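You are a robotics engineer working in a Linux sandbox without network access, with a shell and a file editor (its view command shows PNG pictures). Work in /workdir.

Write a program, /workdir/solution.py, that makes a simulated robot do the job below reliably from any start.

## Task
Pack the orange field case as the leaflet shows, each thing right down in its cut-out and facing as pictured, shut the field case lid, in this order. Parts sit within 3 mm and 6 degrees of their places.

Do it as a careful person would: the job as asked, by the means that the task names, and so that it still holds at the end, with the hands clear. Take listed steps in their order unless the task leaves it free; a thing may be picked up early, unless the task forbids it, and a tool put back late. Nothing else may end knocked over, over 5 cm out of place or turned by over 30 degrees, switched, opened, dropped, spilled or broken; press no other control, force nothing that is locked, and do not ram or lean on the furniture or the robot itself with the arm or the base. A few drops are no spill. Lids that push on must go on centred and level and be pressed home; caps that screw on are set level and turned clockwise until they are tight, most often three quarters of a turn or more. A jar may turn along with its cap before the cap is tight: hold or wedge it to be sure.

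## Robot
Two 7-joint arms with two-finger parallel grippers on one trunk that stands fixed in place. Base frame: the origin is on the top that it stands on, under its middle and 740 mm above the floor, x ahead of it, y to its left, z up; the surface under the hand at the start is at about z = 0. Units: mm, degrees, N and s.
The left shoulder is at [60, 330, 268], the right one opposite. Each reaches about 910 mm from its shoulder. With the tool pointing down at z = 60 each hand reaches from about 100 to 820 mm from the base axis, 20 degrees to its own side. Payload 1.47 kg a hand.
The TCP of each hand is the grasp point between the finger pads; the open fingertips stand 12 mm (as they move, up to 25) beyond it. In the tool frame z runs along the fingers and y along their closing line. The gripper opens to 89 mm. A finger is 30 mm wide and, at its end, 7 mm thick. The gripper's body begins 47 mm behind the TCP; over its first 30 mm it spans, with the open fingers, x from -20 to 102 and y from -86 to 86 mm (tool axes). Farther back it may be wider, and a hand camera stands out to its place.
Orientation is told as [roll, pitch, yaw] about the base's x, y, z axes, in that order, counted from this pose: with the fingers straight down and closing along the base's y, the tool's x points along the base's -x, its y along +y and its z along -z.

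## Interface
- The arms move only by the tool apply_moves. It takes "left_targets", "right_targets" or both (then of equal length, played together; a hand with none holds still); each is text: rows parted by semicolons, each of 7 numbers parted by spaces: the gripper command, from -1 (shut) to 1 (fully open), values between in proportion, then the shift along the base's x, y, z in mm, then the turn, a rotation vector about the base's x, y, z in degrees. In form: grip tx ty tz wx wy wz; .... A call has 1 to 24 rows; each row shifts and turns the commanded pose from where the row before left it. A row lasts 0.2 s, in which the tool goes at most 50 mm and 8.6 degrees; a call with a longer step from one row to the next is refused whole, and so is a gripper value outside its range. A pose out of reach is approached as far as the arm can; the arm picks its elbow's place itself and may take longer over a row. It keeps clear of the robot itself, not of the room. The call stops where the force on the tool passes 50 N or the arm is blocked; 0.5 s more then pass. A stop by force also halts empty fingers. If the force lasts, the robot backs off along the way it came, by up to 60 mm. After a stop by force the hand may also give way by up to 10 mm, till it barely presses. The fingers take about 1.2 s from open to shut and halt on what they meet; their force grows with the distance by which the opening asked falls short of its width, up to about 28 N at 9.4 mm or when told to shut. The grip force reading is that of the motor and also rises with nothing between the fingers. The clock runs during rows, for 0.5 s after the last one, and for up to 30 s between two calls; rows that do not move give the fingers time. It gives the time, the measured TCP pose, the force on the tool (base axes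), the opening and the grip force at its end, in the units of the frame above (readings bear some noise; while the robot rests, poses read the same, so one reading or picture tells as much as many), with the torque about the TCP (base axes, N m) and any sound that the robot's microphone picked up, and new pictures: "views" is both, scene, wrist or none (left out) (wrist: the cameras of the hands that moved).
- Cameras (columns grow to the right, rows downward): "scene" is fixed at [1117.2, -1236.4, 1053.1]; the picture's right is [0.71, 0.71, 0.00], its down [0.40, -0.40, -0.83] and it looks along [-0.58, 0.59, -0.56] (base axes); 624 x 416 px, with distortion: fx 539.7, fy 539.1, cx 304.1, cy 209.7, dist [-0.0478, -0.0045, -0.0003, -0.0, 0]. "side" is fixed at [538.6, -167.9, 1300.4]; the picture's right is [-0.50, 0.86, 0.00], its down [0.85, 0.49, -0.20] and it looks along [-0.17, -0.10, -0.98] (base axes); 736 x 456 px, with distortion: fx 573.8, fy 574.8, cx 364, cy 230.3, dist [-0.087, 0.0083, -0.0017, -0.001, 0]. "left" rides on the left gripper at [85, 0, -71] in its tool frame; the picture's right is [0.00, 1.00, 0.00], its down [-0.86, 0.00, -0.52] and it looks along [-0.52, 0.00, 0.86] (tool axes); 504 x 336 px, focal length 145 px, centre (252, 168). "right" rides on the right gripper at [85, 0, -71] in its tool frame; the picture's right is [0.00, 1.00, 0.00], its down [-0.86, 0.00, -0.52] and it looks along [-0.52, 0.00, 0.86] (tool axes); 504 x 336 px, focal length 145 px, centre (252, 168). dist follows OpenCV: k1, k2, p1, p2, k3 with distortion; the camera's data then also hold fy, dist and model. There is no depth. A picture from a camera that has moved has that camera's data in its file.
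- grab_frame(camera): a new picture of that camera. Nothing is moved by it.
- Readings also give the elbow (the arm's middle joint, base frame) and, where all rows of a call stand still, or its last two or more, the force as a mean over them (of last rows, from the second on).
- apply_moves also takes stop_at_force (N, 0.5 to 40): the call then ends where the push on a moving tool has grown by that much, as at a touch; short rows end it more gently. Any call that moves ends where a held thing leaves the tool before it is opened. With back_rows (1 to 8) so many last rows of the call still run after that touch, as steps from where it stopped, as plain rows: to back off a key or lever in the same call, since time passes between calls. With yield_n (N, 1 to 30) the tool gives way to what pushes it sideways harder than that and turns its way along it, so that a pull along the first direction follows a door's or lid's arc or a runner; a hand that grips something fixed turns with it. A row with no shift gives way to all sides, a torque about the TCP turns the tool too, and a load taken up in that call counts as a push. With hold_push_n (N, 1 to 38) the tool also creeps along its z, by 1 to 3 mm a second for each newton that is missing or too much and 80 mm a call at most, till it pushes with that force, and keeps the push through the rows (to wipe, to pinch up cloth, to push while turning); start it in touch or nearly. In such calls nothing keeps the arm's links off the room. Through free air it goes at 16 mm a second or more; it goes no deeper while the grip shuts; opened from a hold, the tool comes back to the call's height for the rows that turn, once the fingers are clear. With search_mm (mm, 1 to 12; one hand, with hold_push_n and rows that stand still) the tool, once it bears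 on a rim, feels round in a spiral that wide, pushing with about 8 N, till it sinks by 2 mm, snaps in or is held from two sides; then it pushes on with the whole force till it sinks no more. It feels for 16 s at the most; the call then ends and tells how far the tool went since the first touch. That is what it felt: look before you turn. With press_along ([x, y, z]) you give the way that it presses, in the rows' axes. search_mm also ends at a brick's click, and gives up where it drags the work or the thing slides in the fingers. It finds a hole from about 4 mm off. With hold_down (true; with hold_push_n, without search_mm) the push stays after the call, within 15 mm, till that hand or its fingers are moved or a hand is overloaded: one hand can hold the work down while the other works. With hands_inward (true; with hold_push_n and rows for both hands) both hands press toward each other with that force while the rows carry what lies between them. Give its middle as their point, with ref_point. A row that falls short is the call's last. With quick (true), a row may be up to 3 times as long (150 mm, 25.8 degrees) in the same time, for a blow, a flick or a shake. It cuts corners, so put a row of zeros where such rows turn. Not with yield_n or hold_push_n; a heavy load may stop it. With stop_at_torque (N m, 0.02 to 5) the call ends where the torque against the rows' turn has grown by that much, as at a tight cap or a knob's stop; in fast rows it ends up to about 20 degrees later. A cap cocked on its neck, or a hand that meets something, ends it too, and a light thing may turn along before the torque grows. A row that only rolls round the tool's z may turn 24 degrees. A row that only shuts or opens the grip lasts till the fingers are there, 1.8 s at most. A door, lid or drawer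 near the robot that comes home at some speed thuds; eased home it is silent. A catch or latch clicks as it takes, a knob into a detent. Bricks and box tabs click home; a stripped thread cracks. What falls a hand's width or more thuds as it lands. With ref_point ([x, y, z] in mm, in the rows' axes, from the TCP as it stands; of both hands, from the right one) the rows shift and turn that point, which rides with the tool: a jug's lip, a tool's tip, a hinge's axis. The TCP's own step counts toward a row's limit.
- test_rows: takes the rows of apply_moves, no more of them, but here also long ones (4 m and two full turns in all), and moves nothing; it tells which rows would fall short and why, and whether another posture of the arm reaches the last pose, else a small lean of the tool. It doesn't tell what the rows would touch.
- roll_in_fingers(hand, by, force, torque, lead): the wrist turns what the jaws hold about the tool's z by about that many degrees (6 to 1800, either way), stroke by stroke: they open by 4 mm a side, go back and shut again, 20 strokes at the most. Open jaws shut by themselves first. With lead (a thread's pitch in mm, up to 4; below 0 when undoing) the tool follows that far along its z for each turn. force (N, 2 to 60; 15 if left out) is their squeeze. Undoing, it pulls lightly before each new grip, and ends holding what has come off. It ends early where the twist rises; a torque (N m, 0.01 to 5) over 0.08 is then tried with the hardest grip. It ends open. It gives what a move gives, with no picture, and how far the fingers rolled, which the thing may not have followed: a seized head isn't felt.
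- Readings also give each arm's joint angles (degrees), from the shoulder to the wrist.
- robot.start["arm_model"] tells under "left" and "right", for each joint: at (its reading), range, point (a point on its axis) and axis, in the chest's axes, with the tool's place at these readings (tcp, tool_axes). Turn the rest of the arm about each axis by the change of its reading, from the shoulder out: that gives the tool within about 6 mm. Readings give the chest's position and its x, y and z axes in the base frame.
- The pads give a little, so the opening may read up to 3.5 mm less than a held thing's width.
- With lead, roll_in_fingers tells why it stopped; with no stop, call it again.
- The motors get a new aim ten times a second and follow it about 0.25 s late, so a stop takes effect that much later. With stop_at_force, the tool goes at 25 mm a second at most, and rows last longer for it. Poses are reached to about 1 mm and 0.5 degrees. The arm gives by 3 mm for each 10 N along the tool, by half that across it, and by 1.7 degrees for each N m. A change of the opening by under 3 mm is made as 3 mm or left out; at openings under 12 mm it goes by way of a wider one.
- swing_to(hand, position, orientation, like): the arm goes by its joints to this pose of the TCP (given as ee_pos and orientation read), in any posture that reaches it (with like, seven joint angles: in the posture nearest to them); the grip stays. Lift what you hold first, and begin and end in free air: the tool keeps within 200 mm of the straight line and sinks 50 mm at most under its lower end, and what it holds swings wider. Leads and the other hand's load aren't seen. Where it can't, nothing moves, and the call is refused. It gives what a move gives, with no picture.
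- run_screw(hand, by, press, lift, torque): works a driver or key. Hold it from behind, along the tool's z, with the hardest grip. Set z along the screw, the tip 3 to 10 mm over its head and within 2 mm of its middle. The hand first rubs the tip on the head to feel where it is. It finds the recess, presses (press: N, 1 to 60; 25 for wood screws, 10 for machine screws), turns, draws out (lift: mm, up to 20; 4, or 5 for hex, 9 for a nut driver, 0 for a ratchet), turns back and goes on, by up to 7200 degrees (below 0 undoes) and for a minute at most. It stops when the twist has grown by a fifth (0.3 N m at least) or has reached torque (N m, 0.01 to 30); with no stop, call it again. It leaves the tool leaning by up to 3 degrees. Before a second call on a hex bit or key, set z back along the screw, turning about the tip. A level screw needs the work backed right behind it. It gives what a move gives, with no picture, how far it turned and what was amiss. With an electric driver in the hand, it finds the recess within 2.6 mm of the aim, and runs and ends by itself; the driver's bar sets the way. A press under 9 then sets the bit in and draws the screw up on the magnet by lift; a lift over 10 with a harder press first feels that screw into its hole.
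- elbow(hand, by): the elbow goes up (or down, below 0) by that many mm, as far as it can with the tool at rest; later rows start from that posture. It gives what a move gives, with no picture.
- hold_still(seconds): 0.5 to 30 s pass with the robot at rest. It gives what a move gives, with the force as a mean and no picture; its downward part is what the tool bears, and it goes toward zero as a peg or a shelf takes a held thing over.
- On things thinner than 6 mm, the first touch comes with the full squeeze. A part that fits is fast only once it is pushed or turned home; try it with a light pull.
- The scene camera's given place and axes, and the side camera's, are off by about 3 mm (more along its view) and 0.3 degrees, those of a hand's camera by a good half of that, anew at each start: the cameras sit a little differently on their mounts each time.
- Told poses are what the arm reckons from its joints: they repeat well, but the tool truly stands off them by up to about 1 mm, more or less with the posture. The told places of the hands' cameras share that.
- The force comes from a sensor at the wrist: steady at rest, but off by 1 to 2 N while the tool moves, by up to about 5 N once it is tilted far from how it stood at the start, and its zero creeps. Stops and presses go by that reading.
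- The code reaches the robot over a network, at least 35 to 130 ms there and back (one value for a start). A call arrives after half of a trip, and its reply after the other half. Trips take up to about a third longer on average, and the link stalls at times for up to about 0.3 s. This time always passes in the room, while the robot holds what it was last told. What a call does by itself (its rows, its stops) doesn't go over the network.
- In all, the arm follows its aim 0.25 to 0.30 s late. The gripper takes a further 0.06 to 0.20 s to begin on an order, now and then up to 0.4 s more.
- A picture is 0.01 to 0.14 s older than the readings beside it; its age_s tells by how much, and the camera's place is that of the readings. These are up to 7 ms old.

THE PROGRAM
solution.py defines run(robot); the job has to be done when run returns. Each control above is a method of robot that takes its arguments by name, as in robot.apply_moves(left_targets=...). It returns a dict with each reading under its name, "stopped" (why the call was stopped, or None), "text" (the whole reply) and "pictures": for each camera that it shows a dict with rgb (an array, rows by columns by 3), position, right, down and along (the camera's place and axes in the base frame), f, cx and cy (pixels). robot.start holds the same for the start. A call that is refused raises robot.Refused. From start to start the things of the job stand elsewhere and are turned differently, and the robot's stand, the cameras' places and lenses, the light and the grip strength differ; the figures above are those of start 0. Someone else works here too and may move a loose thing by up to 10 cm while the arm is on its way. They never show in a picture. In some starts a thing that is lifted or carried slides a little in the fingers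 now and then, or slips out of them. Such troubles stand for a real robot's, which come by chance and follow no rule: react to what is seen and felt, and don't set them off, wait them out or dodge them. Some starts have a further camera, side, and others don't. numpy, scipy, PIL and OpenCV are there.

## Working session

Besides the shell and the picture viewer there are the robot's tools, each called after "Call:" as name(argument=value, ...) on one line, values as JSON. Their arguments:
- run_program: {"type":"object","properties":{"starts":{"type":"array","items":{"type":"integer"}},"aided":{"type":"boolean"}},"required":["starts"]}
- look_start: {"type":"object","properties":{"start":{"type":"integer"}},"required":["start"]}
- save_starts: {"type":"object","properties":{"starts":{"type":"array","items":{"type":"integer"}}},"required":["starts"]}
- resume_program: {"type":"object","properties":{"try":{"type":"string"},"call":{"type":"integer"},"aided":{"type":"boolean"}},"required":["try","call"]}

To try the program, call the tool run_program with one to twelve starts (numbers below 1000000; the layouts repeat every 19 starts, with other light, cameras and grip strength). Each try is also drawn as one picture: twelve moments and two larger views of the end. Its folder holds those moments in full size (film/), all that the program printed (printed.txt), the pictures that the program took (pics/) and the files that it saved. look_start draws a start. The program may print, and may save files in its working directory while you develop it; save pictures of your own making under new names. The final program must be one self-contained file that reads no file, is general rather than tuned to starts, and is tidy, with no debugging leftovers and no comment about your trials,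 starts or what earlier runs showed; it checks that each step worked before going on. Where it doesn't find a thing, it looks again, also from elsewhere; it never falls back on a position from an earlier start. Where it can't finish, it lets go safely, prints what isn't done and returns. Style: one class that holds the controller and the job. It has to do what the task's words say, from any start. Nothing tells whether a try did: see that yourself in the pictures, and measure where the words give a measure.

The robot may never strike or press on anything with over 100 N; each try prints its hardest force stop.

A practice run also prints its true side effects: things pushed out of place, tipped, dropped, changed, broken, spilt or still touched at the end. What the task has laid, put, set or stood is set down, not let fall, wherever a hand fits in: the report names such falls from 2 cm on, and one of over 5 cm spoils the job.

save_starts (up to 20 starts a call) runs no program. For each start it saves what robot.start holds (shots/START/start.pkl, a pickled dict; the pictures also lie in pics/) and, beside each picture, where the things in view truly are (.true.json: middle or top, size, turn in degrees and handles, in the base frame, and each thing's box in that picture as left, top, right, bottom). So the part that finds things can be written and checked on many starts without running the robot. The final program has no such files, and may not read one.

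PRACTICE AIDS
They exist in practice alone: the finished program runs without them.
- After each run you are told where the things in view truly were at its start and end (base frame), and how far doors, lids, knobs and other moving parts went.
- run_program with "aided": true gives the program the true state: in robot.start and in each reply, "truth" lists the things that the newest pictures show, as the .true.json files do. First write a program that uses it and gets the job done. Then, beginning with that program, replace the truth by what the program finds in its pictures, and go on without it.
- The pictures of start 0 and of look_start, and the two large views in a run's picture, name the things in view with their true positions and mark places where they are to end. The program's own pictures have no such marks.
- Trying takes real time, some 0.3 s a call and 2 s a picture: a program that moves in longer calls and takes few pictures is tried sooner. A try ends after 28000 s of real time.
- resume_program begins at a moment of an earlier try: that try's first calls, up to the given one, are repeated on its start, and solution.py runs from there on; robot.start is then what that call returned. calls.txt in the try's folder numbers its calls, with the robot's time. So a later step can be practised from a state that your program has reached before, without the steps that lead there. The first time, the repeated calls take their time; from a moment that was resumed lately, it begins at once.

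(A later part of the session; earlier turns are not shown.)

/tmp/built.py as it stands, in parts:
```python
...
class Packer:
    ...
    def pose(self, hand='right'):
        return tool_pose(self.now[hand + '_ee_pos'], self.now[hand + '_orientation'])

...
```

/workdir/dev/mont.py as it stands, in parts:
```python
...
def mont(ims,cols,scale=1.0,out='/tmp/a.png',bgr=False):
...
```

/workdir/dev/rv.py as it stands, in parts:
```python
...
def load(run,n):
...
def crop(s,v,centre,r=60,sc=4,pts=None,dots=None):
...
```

```bash
cd /workdir/runs; f() { grep -E "DROP|SETBACK|inspected|GIVEN|STOP|LEFT|HEARD" $1 | cut -c1-170; }; f 020_start45/log.txt | sed -n 12,110p
```

```text
 363   inspected drone [-28.0, -135.0, 70.0] [-0.0, 0.0, 1.0] TRUE-EST [0.5, 0.4, -0.0] y97.0 T0 v 54
 441   inspected pack [8.0, -286.0, 46.0] [-0.28, 0.92, -0.28] TRUE-EST [-2.4, 8.4, -28.5] y118.0 T90 v 63
 467 SETBACK the pack is no longer where it was v 64 [26.02, -289.56, 109.6] 88.4 [0.5, -0.3, 0.4]
 498   inspected pack [12.0, -284.0, 64.0] [0.03, -0.88, -0.47] TRUE-EST [-7.3, -23.0, -38.4] y90.0 T0 v 68
 508 SETBACK the pack is no longer where it was v 69 [1.62, -285.16, 129.0] 85.7 [-0.1, 0.3, 0.0]
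 542   inspected pack [3.0, -281.0, 55.0] [0.38, 0.89, 0.25] TRUE-EST [1.7, 4.1, -37.0] y118.0 T90 v 74
 562 SETBACK the pack is no longer where it was v 75 [-33.78, -294.26, 131.1] 46.4 [-0.1, 0.3, -0.3]
 620   inspected pack [31.0, -224.0, 27.0] [-0.0, 0.0, 1.0] TRUE-EST [-0.2, -0.4, -0.5] y82.0 T0 v 82
 680   inspected pack [2.0, -291.0, 39.0] [-0.18, 0.95, -0.24] TRUE-EST [2.9, -16.2, -13.3] y90.0 T0 v 87
 701 SETBACK the pack is no longer where it was v 88 [27.82, -334.96, 80.1] 86.1 [2.5, 0.2, 0.6]
 739   inspected pack [8.0, -300.0, 49.0] [-0.5, 0.84, -0.19] TRUE-EST [-2.7, -7.3, -22.9] y90.0 T0 v 93
 750 SETBACK the pack is no longer where it was v 94 [7.22, -326.86, 116.2] 47.2 [0.6, 0.4, -0.1]
 848   inspected pack [3.0, -284.0, 46.0] [-0.87, -0.49, -0.08] TRUE-EST [1.9, 7.2, -28.1] y130.0 T90 v 112
 859 SETBACK the pack is no longer where it was v 113 [-11.48, -327.36, 123.8] 31.3 [0.8, 0.8, -0.1]
 881   inspected pack [11.0, -288.0, 40.0] [0.67, 0.74, -0.02] TRUE-EST [-5.5, -19.7, -14.2] y90.0 T0 v 117
 906 SETBACK the fingers did not close on the pack as they should v 118 [2.12, -300.66, 79.6] 46.8 [0.0, 0.2, 0.0]
 966   inspected pack [15.0, -297.0, 45.0] [-0.54, -0.84, -0.08] TRUE-EST [-9.5, -10.6, -19.1] y90.0 T0 v 131
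 980 SETBACK the pack is no longer where it was v 132 [-1.98, -329.76, 124.0] 46.8 [0.4, 0.5, -0.2]
1016   inspected pack [3.0, -285.0, 41.0] [0.47, 0.84, 0.28] TRUE-EST [2.4, 7.4, -22.7] y130.0 T90 v 137
1038 SETBACK the pack is no longer where it was v 138 [21.12, -246.36, 89.9] 86.1 [-0.2, -0.3, -0.2]
1070   inspected pack [9.0, -299.0, 49.0] [-0.5, -0.84, -0.2] TRUE-EST [-3.6, -8.2, -23.0] y90.0 T0 v 142
1082 SETBACK the pack is no longer where it was v 143 [-0.58, -339.36, 124.7] 46.8 [0.4, 0.6, -0.1]
1114   inspected pack [3.0, -296.0, 43.0] [-0.19, 0.98, -0.08] TRUE-EST [2.6, -11.4, -16.5] y90.0 T0 v 148
1138 SETBACK the pack is no longer where it was v 149 [28.22, -329.96, 91.3] 86.1 [2.0, 0.6, 0.4]
1168   inspected pack [14.0, -296.0, 48.0] [-0.57, -0.82, -0.08] TRUE-EST [-8.8, -11.2, -22.3] y90.0 T0 v 153
1198 SETBACK the fingers did not close on the pack as they should v 154 [12.02, -294.66, 75.2] 46.8 [0.3, 0.2, -0.3]
1255   inspected pack [18.0, -295.0, 47.0] [-0.62, -0.77, 0.12] TRUE-EST [-13.1, -12.0, -21.3] y90.0 T0 v 167
1270 SETBACK the pack is no longer where it was v 168 [4.32, -362.56, 102.1] 46.8 [2.1, 0.9, 0.0]
1270 GIVEN UP pack v 168
1300   inspected pack [5.0, -281.0, 28.0] [0.08, 0.84, -0.53] TRUE-EST [0.6, 3.8, -10.3] y130.0 T90 v 172
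1316 SETBACK the pack is no longer where it was v 173 [-0.88, -312.36, 78.6] 86.1 [1.3, 0.8, -0.1]
1362   inspected pack [6.0, -301.0, 48.0] [-0.51, 0.84, -0.18] TRUE-EST [-0.8, -6.0, -22.4] y90.0 T0 v 178
1381 SETBACK the pack is no longer where it was v 179 [60.02, -301.16, 86.7] 86.1 [3.0, -0.4, 0.6]
1438   inspected pack [7.0, -298.0, 47.0] [-0.42, 0.86, -0.3] TRUE-EST [-2.2, -9.4, -20.8] y90.0 T0 v 186
1459 SETBACK the pack is no longer where it was v 187 [19.52, -347.16, 117.8] 47.2 [2.3, 0.4, 0.4]
1510   inspected pack [7.0, -298.0, 49.0] [-0.51, 0.84, -0.16] TRUE-EST [-2.0, -8.7, -22.8] y90.0 T0 v 194
1524 SETBACK the pack is no longer where it was v 195 [60.72, -296.36, 87.9] 86.1 [3.0, -0.6, 0.5]
1587   inspected pack [3.0, -298.0, 47.0] [-0.46, -0.88, -0.1] TRUE-EST [2.1, -9.7, -21.0] y90.0 T0 v 203
1610 SETBACK the pack is no longer where it was v 204 [-0.28, -342.06, 122.0] 47.2 [1.5, 0.6, -0.4]
1639   inspected pack [1.0, -295.0, 43.0] [-0.2, 0.97, -0.13] TRUE-EST [4.6, -12.1, -16.8] y90.0 T0 v 209
1657 SETBACK the pack is no longer where it was v 210 [27.42, -333.86, 90.3] 88.4 [2.9, 0.5, 0.0]
1695   inspected pack [6.0, -301.0, 50.0] [-0.48, 0.84, -0.25] TRUE-EST [-0.8, -5.9, -24.0] y90.0 T0 v 215
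1706 SETBACK the pack is no longer where it was v 216 [9.22, -330.56, 114.9] 46.4 [1.7, 1.1, -0.6]
1772   inspected pack [10.0, -298.0, 46.0] [-0.51, 0.82, -0.28] TRUE-EST [-4.4, -9.4, -20.3] y90.0 T0 v 224
1798 SETBACK the fingers did not close on the pack as they should v 225 [11.02, -321.86, 80.8] 46.8 [2.0, 0.8, -0.6]
1852   inspected pack [-74.0, -330.0, 27.0] [0.0, -0.0, 1.0] TRUE-EST [0.4, 0.2, -0.5] y0.0 T0 v 237
1880 DROP pack [-15.0, -224.0, 160.0] [33.0, -8.0, 150.0]
1880 SETBACK the fingers lost their hold v 239 [-3.28, -211.06, 185.8] 88.8 [1.0, -0.1, -0.8]
1892   inspected pack [5.0, -279.0, 30.0] [-0.04, -0.38, -0.93] TRUE-EST [0.1, 1.9, -12.3] y129.0 T90 v 242
1962   inspected pack [5.0, -307.0, 27.0] [0.0, -0.0, 1.0] TRUE-EST [0.1, -0.5, -0.5] y90.0 T0 v 245
2019   inspected pack [5.0, -355.0, 27.0] [-0.0, -0.0, 1.0] TRUE-EST [-0.1, -0.2, -0.5] y90.0 T0 v 251
2075   inspected pack [-74.0, 468.0, 18.0] [-0.0, 0.0, -1.0] TRUE-EST [0.5, 2.0, 0.5] y134.0 T180 v 257
2075 LEFT pack False
2094   inspected purple box [-1.0, 315.0, 28.0] [0.0, 0.0, 1.0] TRUE-EST [-0.0, 0.6, -0.5] y164.0 T0 v 259
2128   HEARD thud
2128 DROP purple box [66.0, -249.0, 155.0] [-0.0, 0.0, 138.0]
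2128 SETBACK the fingers lost their hold v 260 [40.72, -226.26, 184.4] 88.8 [0.7, 0.4, -1.3]
2148   inspected pack [-74.0, 469.0, 18.0] [-0.0, -0.0, -1.0] TRUE-EST [0.3, 0.5, 0.5] y134.0 T180 v 264
2214   inspected pack [-77.0, 328.0, 46.0] [1.0, -0.0, -0.0] TRUE-EST [-0.4, -0.1, 0.0] y50.0 T90 v 267
2282   inspected pack [-76.0, 470.0, 17.0] [0.0, 0.0, 1.0] TRUE-EST [-0.1, 0.3, 0.5] y45.0 T0 v 270
2334   inspected hub [160.0, -233.0, 24.0] [0.1, 0.09, 0.99] TRUE-EST [-0.2, -0.8, 0.4] y129.0 T9 v 276
2359   HEARD thud, thud
2359 DROP hub [129.0, -160.0, 115.0] [2.0, -3.0, 114.0]
2359 SETBACK the fingers lost their hold v 278 [130.82, -162.26, 144.7] 88.8 [0.9, 0.1, -1.3]
2487   inspected hub [-292.0, 551.0, 144.0] [-0.83, -0.55, -0.07] TRUE-EST [713.7, -1105.3, -873.0] y48.0 T90 v 311
2506 SETBACK the hub is no longer where it was v 312 [-215.28, 550.44, 160.4] 44.1 [2.8, -0.2, -0.7]
2724 SETBACK the hub is not to be found v 369 [-60.18, 269.74, 149.7] 88.8 [0.7, 0.5, -1.4]
2912 GIVEN UP hub v 419
2930   inspected green box [-55.0, 176.0, 28.0] [0.0, -0.0, 1.0] TRUE-EST [-0.1, 0.2, -0.5] y180.0 T0 v 421
2990   inspected purple box [43.0, -253.0, 28.0] [0.0, 0.0, 1.0] TRUE-EST [0.6, -0.2, -0.5] y140.0 T0 v 427
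3044   inspected camera [161.0, 269.0, 25.0] [-0.21, -0.09, 0.97] TRUE-EST [1.0, 0.1, -0.4] y159.0 T12 v 433
3073 DROP camera [137.0, 163.0, 95.0] [-7.0, -3.0, -133.0]
3073 SETBACK the fingers lost their hold v 435 [140.22, 161.74, 121.8] 88.8 [1.7, 0.3, -1.7]
3087   inspected camera [138.0, 172.0, 30.0] [-0.0, -0.0, 1.0] TRUE-EST [0.3, 0.2, -0.5] y145.0 T0 v 438
3137   inspected checker [9.0, 263.0, 27.0] [0.0, 0.0, 1.0] TRUE-EST [-0.1, 0.1, -0.0] y-53.0 T0 v 444
3191   inspected red pot [69.0, 268.0, 28.0] [-0.0, 0.0, 1.0] TRUE-EST [-0.3, 0.1, -0.0] y-79.0 T0 v 450
3218 DROP red pot [68.0, 111.0, 116.0] [0.0, -0.0, -153.0]
3218 SETBACK the fingers lost their hold v 452 [67.92, 110.84, 144.6] 88.8 [1.9, 0.2, -1.7]
3233   inspected red pot [60.0, 145.0, 28.0] [-1.0, 0.06, -0.04] TRUE-EST [-0.2, 0.2, -4.7] y-168.0 T90 v 455
3298   inspected red pot [72.0, -333.0, 28.0] [0.0, 0.0, 1.0] TRUE-EST [0.3, 0.3, 0.0] y26.0 T0 v 458
3351   inspected teal pot [95.0, 370.0, 28.0] [-0.0, -0.0, 1.0] TRUE-EST [-0.2, 0.2, -0.0] y123.0 T0 v 464
3394   inspected pink pot [40.0, 189.0, 28.0] [0.0, -0.0, 1.0] TRUE-EST [0.2, 0.2, -0.0] y114.0 T0 v 470
3423   HEARD thud, thud
3423 DROP pink pot [47.0, 108.0, 115.0] [0.0, 0.0, -94.0]
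3423 SETBACK the fingers lost their hold v 472 [46.72, 107.94, 145.1] 88.8 [1.8, 0.4, -1.5]
3424   HEARD thud
3520 SETBACK the pink pot is not to be found v 501 [-60.18, 270.04, 149.8] 88.8 [2.4, 0.5, -1.6]
3610 GIVEN UP pink pot v 528
3610 SETBACK test over v 528 [-61.08, 270.54, 149.3] 88.8 [2.5, 0.4, -1.9]
```

```bash
cd /workdir; cat dev/rv.py dev/mont.py dev/rig.py dev/ed.py; cat dev/m0.py dev/m1.py
```

```text
from rig import *
def load(run,n):
    d=pickle.load(open('/workdir/runs/%s/v%03d.pkl'%(run,n),'rb'))
    s=load.s=getattr(load,'s',None) or Packer(types.SimpleNamespace(start=START))
    s.case,s.board,s.mount,s.white=d['case'],d['board'],d['mount'],d['white']; s.now.update(d['now'])
    s.things=[Record(**t) for t in d['things']]
    v=Record(**d['view']); v.rgb=v.rgb.astype(np.float32); v.shares=None; s.mask_gripper(v); v.tag=d['tag']; v.truth=d['truth']; v.time=d['time']
    s.held=None
    if d['held']:
        h=Record(**d['held']); c=[t for t in s.things if t.kind==h.thing and t.slot is None and t.pose is not None]
        h.thing=min(c,key=lambda t:np.linalg.norm(t.pose-h.origin)); s.held=h
    return s,v
def count(run): return len(glob.glob('/workdir/runs/%s/v*.pkl'%run))
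def tags(run): return [pickle.load(open('/workdir/runs/%s/v%03d.pkl'%(run,n),'rb'))['tag'] for n in range(1,count(run)+1)]
def crop(s,v,centre,r=60,sc=4,pts=None,dots=None):
    c=np.round(s.project(v,centre)).astype(int); o=c-r
    M=np.array([[sc,0,(.5-o[0])*sc-.5],[0,sc,(.5-o[1])*sc-.5]],float)
    im=cv2.warpAffine(255*(v.rgb/255)**.8,M,(2*r*sc,2*r*sc),flags=cv2.INTER_CUBIC).clip(0,255).astype(np.uint8)
    for P,col in ((pts,(255,0,0)),(dots,(255,255,0))):
        if P is not None:
            for p in P: cv2.circle(im,tuple(np.round((M[:,:2]@p+M[:,2])*16).astype(int)),16,col,-1,cv2.LINE_AA,4)
    return im
import sys,cv2,numpy as np
def mont(ims,cols,scale=1.0,out='/tmp/a.png',bgr=False):
    ims=[cv2.resize(i,None,fx=scale,fy=scale,interpolation=cv2.INTER_CUBIC) if scale!=1 else i for i in ims]
    h=max(i.shape[0] for i in ims); w=max(i.shape[1] for i in ims)
    rows=(len(ims)+cols-1)//cols
    W=np.zeros((rows*h,cols*w,3),np.uint8)
    for k,i in enumerate(ims):
        if i.ndim==2: i=np.dstack([i]*3)
        W[k//cols*h:k//cols*h+i.shape[0],k%cols*w:k%cols*w+i.shape[1]]=np.clip(i,0,255)
    cv2.imwrite(out,W if bgr else W[...,::-1])
if __name__=='__main__':
    mont([cv2.imread(f) for f in sys.argv[3:]],int(sys.argv[1]),float(sys.argv[2]),bgr=True)
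import glob,time,types,sys
from data import *
from mont import mont
src=''.join(open(f).read() for f in sorted(glob.glob('/workdir/src/[0-9]_*.py')))
open('/tmp/built.py','w').write(src); sys.path.insert(0,'/tmp')
from built import *
START=pickle.load(open('/workdir/shots/0/start.pkl','rb'))
CAL=pickle.load(open('/workdir/dev/cal.pkl','rb'))
NAME={'green':'green box','purple':'purple box','red':'red pot','teal':'teal pot','pink':'pink pot'}
def kname(n):
    k=kind_of(n); return NAME.get(k,k)
def setup(k):
    s=Packer(types.SimpleNamespace(start=START)); s.case,s.mount=CAL[k]; s.board=s.case.copy(); s.dbg=[]
    V=views(k); W=[s.make_view(p,p['tool'],p['width']) for p in V]
    for p,w in zip(V,W): w.tag=p['tag']; w.truth=p['truth']
    s.balance_white(W[1:5]); s.off=s.case[:3,3]-np.round(s.case[:3,3],-1)
    return s,W
def true_of(s,W,kind,pose):
    T=[t for w in W for t in w.truth if kname(t['name'])==kind and 'size' in t]
    return min(T,key=lambda t:np.linalg.norm(np.array(t['centre'])-pose[:3,3]))
def err(s,t,kind,pose):
    d=pose[:3,3]-s.off-t['centre']; tilt=np.degrees(np.arccos(np.clip(pose[2,2],-1,1)))
    yaw=np.degrees(np.arctan2(pose[1,0],pose[0,0]))-t['yaw']-(-90 if kind=='pack' else 180)
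    per=180 if kind in('hub','green box','purple box') else 360
    yaw=0 if 'pot' in kind else (yaw+per/2)%per-per/2
    return d,tilt-t.get('tilt',0),yaw
def draw(s,v,things,sc=2):
    im=cv2.resize(255*(v.rgb/255)**.8,None,fx=sc,fy=sc,interpolation=cv2.INTER_CUBIC).clip(0,255).astype(np.uint8)
    for kind,pose in things:
        h=s.models[kind].half; C=lattice([-1,1],[-1,1],[-1,1]); uv=(s.project(v,carry(pose,C*h))+.5)*sc-.5
        for i in range(8):
            for j in range(i):
                if abs(C[i]-C[j]).sum()==2: cv2.line(im,tuple(np.round(uv[i]*16).astype(int)),tuple(np.round(uv[j]*16).astype(int)),(255,0,0) if C[i,0]+C[j,0]==2 and C[i,2]+C[j,2]==2 else (255,255,0) if C[i,2]+C[j,2]==2 else (0,255,255),1,cv2.LINE_AA,4)
    return im
PAL=dict(mat=(20,70,40),wood=(110,90,60),orange=(255,120,0),black=(0,0,0),white=(255,255,255),cream=(255,240,160),olive=(150,190,150),blue=(60,120,255),green=(0,255,0),purple=(160,0,255),yellow=(255,255,0),red=(255,0,0),teal=(0,220,220),pink=(255,130,200))
def classes(s,v):
    e=s.evidence(v).reshape(len(COLOURS),*v.free.shape); im=np.array([PAL[c] for c in COLOURS],float)[e.argmax(0)]; im[e.max(0)<=0]=(90,90,110); return im
def sub(f,a,b,n=1):
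    p='/workdir/src/'+f; s=open(p).read(); assert s.count(a)>=1,(f,a); assert n==0 or s.count(a)==n,(f,a,s.count(a)); open(p,'w').write(s.replace(a,b))
def between(f,a,b,new):
    p='/workdir/src/'+f; s=open(p).read(); i=s.index(a); j=s.index(b,i); open(p,'w').write(s[:i]+new+s[j:])
from rv import *
import re,os
out=[]
for run in sorted(os.listdir('/workdir/runs')):
    if run[:3] not in sys.argv[1:]: continue
    T=tags(run)
    for l in open('/workdir/runs/%s/log.txt'%run):
        m=re.search(r'STEP (.*?) (right|left) .*from (\[.*?\]).* v (\d+)',l)
        if not m: continue
        n=int(m[4]); ns=[]
        while T[n-1]=='look_at' and len(ns)<4: ns.insert(0,n); n-=1
        if len(ns)>=2: out.append((run,ns,m[1],np.array(eval(m[3]))))
pickle.dump(out,open('/tmp/inst.pkl','wb')); print(len(out))
from rv import *
from multiprocessing import Pool
cv2.setNumThreads(1)
I=pickle.load(open('/tmp/inst.pkl','rb'))
def inst(i):
    run,ns,kind,at=I[i]
    s,v=load(run,ns[-1]); first=load(run,ns[0])[1]
    V=[load(run,n)[1] for n in ns]; s,_=load(run,ns[0])
    th=min((t for t in s.loose() if t.kind==kind and t.pose is not None),key=lambda t:np.linalg.norm((t.pose-s.board)[:3,3]-at))
    s.off=s.board[:3,3]-np.round(s.board[:3,3],-1); s.random=np.random.default_rng(i)
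    return s,V,th,true_of(s,V,kind,th.pose)
def job(i):
    try: s,V,th,t=inst(i)
    except ValueError: return None
    t0=time.time()
    r=s.measure(th,V); d,dt,dy=err(s,t,th.kind,th.pose)
    return i,th.kind,t['tilt'],[bool(x) for x in r],d,dt,dy,s.dbg,getattr(s,'dbg2',()),(np.array(t['centre'])-s.board[:3,3]).round(),time.time()-t0
if __name__=='__main__':
    sel=eval(sys.argv[1]) if len(sys.argv)>1 else range(len(I))
    with Pool(2) as p: R=[r for r in p.imap(job,sel) if r]
    pickle.dump(R,open('/tmp/m1.pkl','wb'))
    f=lambda x:np.round(np.array(x,float),2).tolist()
    for i,kind,tilt,r,d,dt,dy,dbg,dbg2,at,_ in R:
        lean=4<tilt%90<86
        if lean or np.linalg.norm(d)>2.3 or abs(dt)>3 or (tilt<45 and abs(dy)>3) or not all(r) or len(sys.argv)>2:
            print(i,I[i][0][2:],kind,'T',tilt,f(at),''.join('ny'[x] for x in r),'err',np.round(d,1).tolist(),round(dt),round(dy) if tilt<45 else '',f(dbg),f(dbg2))
    print(len(R),np.percentile([np.linalg.norm(r[4]) for r in R],[50,90,99]),np.mean([r[-1] for r in R]))
```

```bash
cd /workdir/dev; export OMP_NUM_THREADS=1 OPENBLAS_NUM_THREADS=1; cat > e1.py <<'E'
from rv import *
run=sys.argv[1]; ns=eval(sys.argv[2]); at=np.array(eval(sys.argv[3]),float)
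ims=[]
for n in ns:
    s,v=load(run,n)
    ims.append(crop(s,v,s.board[:3,3]+at,r=int(sys.argv[4]) if len(sys.argv)>4 else 60,sc=3))
    print(n,v.tag,[(t.kind,(t.pose[:3,3]-s.board[:3,3]).round().tolist()) for t in s.things if t.pose is not None and np.linalg.norm(t.pose[:3,3]-s.board[:3,3]-at)<130])
print([(t['name'],(np.array(t['centre'])-s.board[:3,3]).round().tolist(),t['yaw'],t.get('tilt')) for t in v.truth if 'size' in t and np.linalg.norm(np.array(t['centre'])-s.board[:3,3]-at)<130])
mont(ims,4)
E
python e1.py 020_start45 "[20,21,60,61,62,63,66,67]" "(5,-290,30)"
```

```text
20 look_at [('pack', [5.0, -303.0, 29.0]), ('pack', [6.0, -354.0, 28.0]), ('pack', [4.0, -252.0, 29.0]), ('pack', [27.0, -197.0, 27.0])]
21 look_at [('pack', [5.0, -303.0, 29.0]), ('pack', [6.0, -354.0, 28.0]), ('pack', [4.0, -252.0, 29.0]), ('pack', [27.0, -197.0, 27.0])]
60 look_at [('pack', [5.0, -303.0, 29.0]), ('pack', [6.0, -354.0, 28.0]), ('pack', [20.0, -271.0, 54.0]), ('pack', [8.0, -275.0, 36.0])]
61 look_at [('pack', [5.0, -303.0, 29.0]), ('pack', [6.0, -354.0, 28.0]), ('pack', [20.0, -271.0, 54.0]), ('pack', [8.0, -275.0, 36.0])]
62 look_at [('pack', [5.0, -303.0, 29.0]), ('pack', [6.0, -354.0, 28.0]), ('pack', [5.0, -284.0, 57.0]), ('pack', [8.0, -275.0, 36.0])]
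63 look_at [('pack', [5.0, -303.0, 29.0]), ('pack', [6.0, -354.0, 28.0]), ('pack', [7.0, -285.0, 44.0]), ('pack', [8.0, -275.0, 36.0])]
66 look_at [('pack', [5.0, -303.0, 29.0]), ('pack', [6.0, -354.0, 28.0]), ('pack', [8.0, -286.0, 46.0]), ('pack', [8.0, -275.0, 36.0])]
67 look_at [('pack', [5.0, -303.0, 29.0]), ('pack', [6.0, -354.0, 28.0]), ('pack', [8.0, -286.0, 46.0]), ('pack', [8.0, -275.0, 36.0])]
[('spare flight pack', [5.0, -355.0, 26.0], 90.0, 0), ('spare flight pack', [5.0, -307.0, 26.0], 90.0, 0), ('spare flight pack', [5.0, -277.0, 18.0], 118.0, 90), ('spare flight pack', [31.0, -224.0, 26.0], 82.0, 0)]
```

View /tmp/a.png

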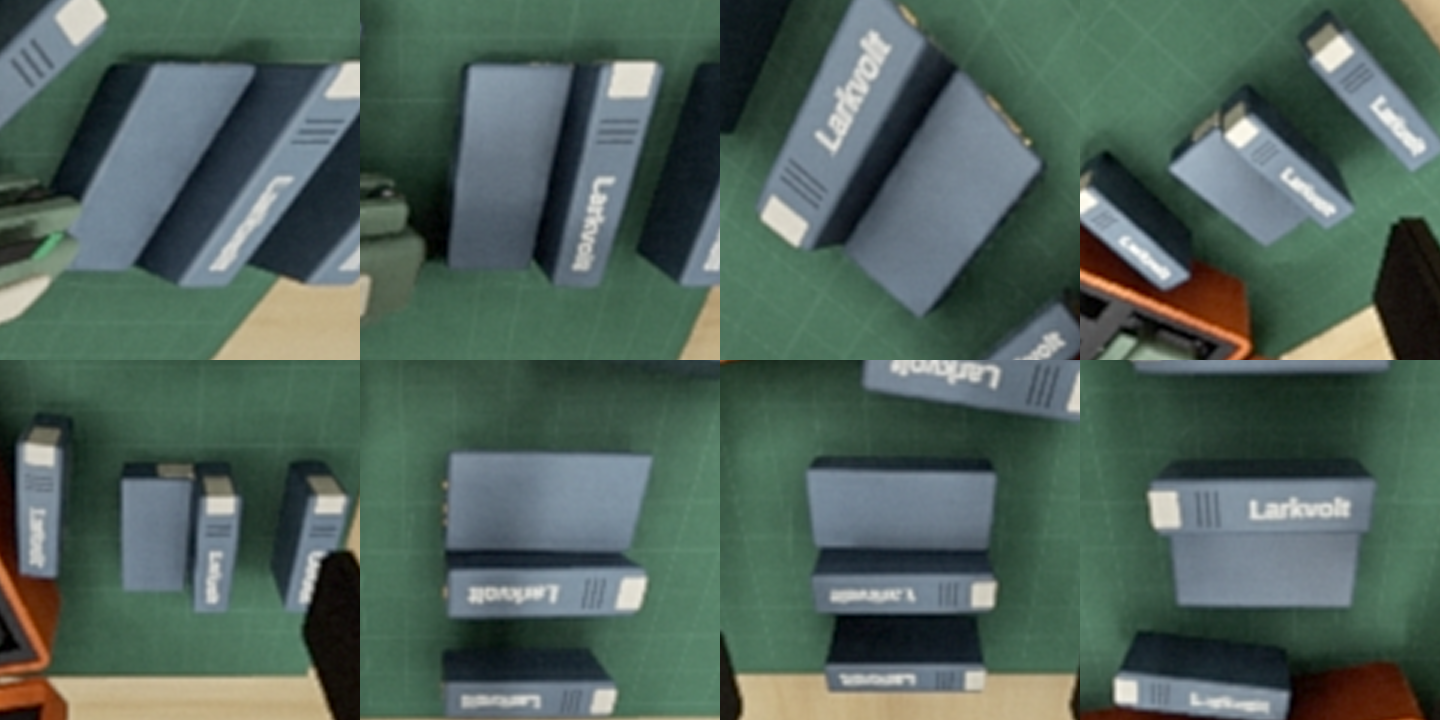

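```bash
cd /workdir/runs; f() { grep -E "DROP|SETBACK|inspected|GIVEN|STOP|LEFT" $1 | cut -c1-150 | awk '/inspected/ {if (prev!="D" && $0 ~ /T0 v/) next} {print; prev=($0 ~ /DROP|SETBACK/)?"D":""}' | grep -v "lost their hold"; }; f 020_start43/log.txt; echo; f 020_start50/log.txt
```

```text
 131 DROP drone [41.0, -118.0, 123.0] [-26.0, 5.0, 89.0]
 141   inspected drone [46.0, -116.0, 78.0] [-0.01, 0.2, 0.98] TRUE-EST [-3.6, -1.1, -7.1] y85.0 T1 v 21
 169 SETBACK the fingers did not close on the drone as they should v 22 [41.61, -116.94, 106.1] 66.7 [0.3, 0.3, 0.1]
 181   inspected drone [57.0, -121.0, 75.0] [0.07, 0.09, 0.99] TRUE-EST [-2.1, 1.9, -4.3] y85.0 T1 v 25
 262 SETBACK the drone does not go into its cut-out v 36 [-64.29, -75.64, 100.1] 55.7 [0.4, -0.3, 0.2]
 281   inspected drone [59.0, -123.0, 78.0] [0.05, 0.11, 0.99] TRUE-EST [-3.0, 2.4, -6.6] y86.0 T1 v 39
 350 SETBACK the drone does not go into its cut-out v 50 [-58.59, -76.24, 100.9] 55.2 [-0.1, -0.1, -0.2]
 370   inspected drone [63.0, -120.0, 78.0] [0.02, 0.14, 0.99] TRUE-EST [-3.4, 2.4, -6.7] y87.0 T1 v 53
 380 SETBACK the drone is no longer where it was v 54 [53.81, -117.44, 148.4] 66.7 [0.3, 0.0, 0.2]
 391   inspected drone [64.0, -119.0, 80.0] [-0.03, 0.18, 0.98] TRUE-EST [-4.6, 1.3, -8.8] y87.0 T1 v 57
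 400 SETBACK the drone is no longer where it was v 58 [50.71, -120.64, 149.4] 66.7 [0.2, 0.0, 0.0]
 411   inspected drone [59.0, -118.0, 70.0] [-0.0, 0.0, 1.0] TRUE-EST [-0.0, 0.4, 1.0] y87.0 T1 v 61
 539 DROP pack [7.0, -234.0, 155.0] [0.0, 0.0, -180.0]
 560   inspected pack [10.0, -241.0, 27.0] [-0.0, -0.0, 1.0] TRUE-EST [0.0, 0.5, 0.5] y92.0 T0 v 78
 745 DROP hub [119.0, -180.0, 156.0] [-19.0, -10.0, 140.0]
 848 SETBACK the hub is not to be found v 128 [-60.09, 268.86, 149.6] 88.3 [-0.4, -0.1, 0.3]
1168 GIVEN UP hub v 213
1186   inspected green box [137.0, 425.0, 11.0] [-0.0, -1.0, -0.0] TRUE-EST [0.0, 2.1, -0.0] y178.0 T90 v 215
1186 LEFT green box True
1259   inspected green box [77.0, 327.0, 61.0] [1.0, -0.0, -0.0] TRUE-EST [-2.4, 3.4, 0.0] y-42.0 T90 v 217
1306 DROP green box [83.0, -327.0, 126.0] [-25.0, -26.0, 148.0]
1318   inspected green box [149.0, -322.0, 36.0] [-0.15, -0.24, -0.96] TRUE-EST [16.6, 0.5, -20.4] y140.0 T96 v 221
1328 SETBACK the green box is no longer where it was v 222 [177.91, -345.24, 97.8] 34.1 [-0.9, -0.7, 0.2]
1348   inspected green box [165.0, -321.0, 15.0] [0.09, 1.0, -0.03] TRUE-EST [0.6, -0.1, 0.8] y140.0 T96 v 225
1403   inspected green box [75.0, -332.0, 61.0] [1.0, -0.0, 0.0] TRUE-EST [0.3, 1.6, 0.0] y-174.0 T90 v 228
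1553 DROP purple box [-40.0, 147.0, 115.0] [0.0, 0.0, -95.0]
1562   inspected purple box [-55.0, 156.0, 71.0] [0.1, -0.01, 0.99] TRUE-EST [-0.5, 1.3, -1.1] y-90.0 T6 v 242
1655 DROP camera [37.0, 61.0, 119.0] [0.0, 0.0, 112.0]
1670   inspected camera [45.0, 57.0, 72.0] [0.0, -0.0, 1.0] TRUE-EST [-0.2, 0.2, 0.5] y107.0 T0 v 253
1772   inspected red pot [166.0, 269.0, 14.0] [0.82, 0.58, -0.0] TRUE-EST [-0.6, 1.1, -0.0] y89.0 T90 v 265
1807 DROP red pot [-67.0, 279.0, 118.0] [-0.0, -0.0, -93.0]
1828   inspected red pot [-69.0, 274.0, 23.0] [0.52, 0.85, -0.0] TRUE-EST [0.1, -1.1, -0.0] y176.0 T90 v 269
2024 DROP pink pot [56.0, 151.0, 120.0] [-26.0, 15.0, -100.0]
2049   inspected pink pot [79.0, 105.0, 65.0] [-1.0, 0.07, -0.0] TRUE-EST [0.8, -0.2, -0.0] y82.0 T90 v 291
2140 SETBACK test over v 298 [67.91, 119.56, 124.7] 34.1 [-0.7, 0.2, -0.1]

 138 DROP drone [23.0, -89.0, 124.0] [21.0, 30.0, 96.0]
 147   inspected drone [15.0, -108.0, 74.0] [-0.02, 0.13, 0.99] TRUE-EST [-2.5, -1.2, -3.0] y87.0 T1 v 21
 230 SETBACK the drone does not go into its cut-out v 32 [-65.47, -76.94, 98.3] 56.0 [0.1, 0.0, -0.9]
 250   inspected drone [18.0, -107.0, 79.0] [-0.1, 0.15, 0.98] TRUE-EST [-3.5, -0.9, -7.9] y87.0 T1 v 35
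 258 SETBACK the drone is no longer where it was v 36 [8.13, -113.54, 148.9] 66.9 [0.4, -0.5, -0.1]
 270   inspected drone [18.0, -107.0, 80.0] [-0.08, 0.14, 0.99] TRUE-EST [-3.6, -1.0, -9.0] y87.0 T1 v 39
 296 SETBACK the fingers did not close on the drone as they should v 40 [15.83, -109.54, 109.2] 67.5 [0.2, 0.0, 0.2]
 308   inspected drone [32.0, -106.0, 79.0] [-0.03, 0.15, 0.99] TRUE-EST [-2.7, -2.7, -7.8] y87.0 T1 v 43
 332 SETBACK the fingers did not close on the drone as they should v 44 [29.23, -106.84, 107.8] 66.9 [-0.1, -0.7, 0.3]
 344   inspected drone [44.0, -112.0, 77.0] [0.03, 0.13, 0.99] TRUE-EST [-2.5, 1.6, -5.9] y87.0 T1 v 47
 354 SETBACK the drone is no longer where it was v 48 [35.33, -109.24, 146.7] 66.6 [0.0, -0.3, -0.2]
 365   inspected drone [45.0, -109.0, 78.0] [-0.03, 0.12, 0.99] TRUE-EST [-3.2, -1.2, -6.7] y87.0 T1 v 51
 438 SETBACK the drone does not go into its cut-out v 62 [-60.77, -76.84, 95.1] 55.0 [0.5, -0.1, -1.6]
 512   inspected drone [-31.0, -98.0, 70.0] [0.19, -0.34, 0.92] TRUE-EST [-0.5, -0.2, -0.1] y98.0 T26 v 73
 641 DROP pack [46.0, -165.0, 104.0] [0.0, 0.0, 180.0]
 648   inspected pack [46.0, -164.0, 27.0] [0.0, 0.0, 1.0] TRUE-EST [-0.3, -0.4, 0.5] y87.0 T0 v 87
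 648 LEFT pack False
 729 LEFT pack False
 812 SETBACK the pack is no longer where it was v 98 [44.03, -206.84, 76.0] 86.1 [-0.2, 0.6, 0.9]
 827   inspected pack [46.0, -164.0, 27.0] [0.0, 0.0, 1.0] TRUE-EST [-0.4, 0.0, 0.5] y87.0 T0 v 101
1107 DROP hub [105.0, -67.0, 112.0] [0.0, 0.0, 93.0]
1117   inspected hub [104.0, -67.0, 49.0] [0.0, 0.0, 1.0] TRUE-EST [0.5, -0.4, -0.0] y93.0 T0 v 133
1234 DROP purple box [-42.0, 161.0, 116.0] [-13.0, -15.0, -87.0]
1274   inspected purple box [-121.0, 218.0, 20.0] [0.0, 1.0, -0.0] TRUE-EST [-1.1, 0.7, -0.0] y17.0 T90 v 148
1328   inspected purple box [-74.0, 279.0, 61.0] [-1.0, -0.0, -0.0] TRUE-EST [-1.8, -0.2, 0.0] y-135.0 T90 v 151
1472 DROP camera [26.0, 45.0, 118.0] [-0.0, 0.0, 93.0]
1490   inspected camera [26.0, 45.0, 52.0] [0.0, 0.0, 1.0] TRUE-EST [-0.3, -0.1, 0.5] y92.0 T0 v 167
1588 DROP red pot [109.0, 173.0, 119.0] [-17.0, 16.0, -147.0]
1688 SETBACK the red pot is not to be found v 207 [-61.17, 269.46, 149.8] 89.0 [0.2, 0.4, -0.5]
1783 GIVEN UP red pot v 235
1824 DROP teal pot [92.0, 314.0, 97.0] [-33.0, -3.0, -122.0]
1838   inspected teal pot [95.0, 311.0, 28.0] [-0.0, -0.0, 1.0] TRUE-EST [-0.5, -0.5, -0.0] y-113.0 T0 v 242
1915 DROP pink pot [-6.0, 332.0, 92.0] [0.0, 0.0, -102.0]
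1935   inspected pink pot [27.0, 323.0, 23.0] [-1.0, 0.0, 0.0] TRUE-EST [-1.1, 0.6, -0.0] y74.0 T90 v 254
2022 SETBACK test over v 261 [79.13, 121.26, 123.8] 33.9 [0.1, 0.4, 0.3]
```

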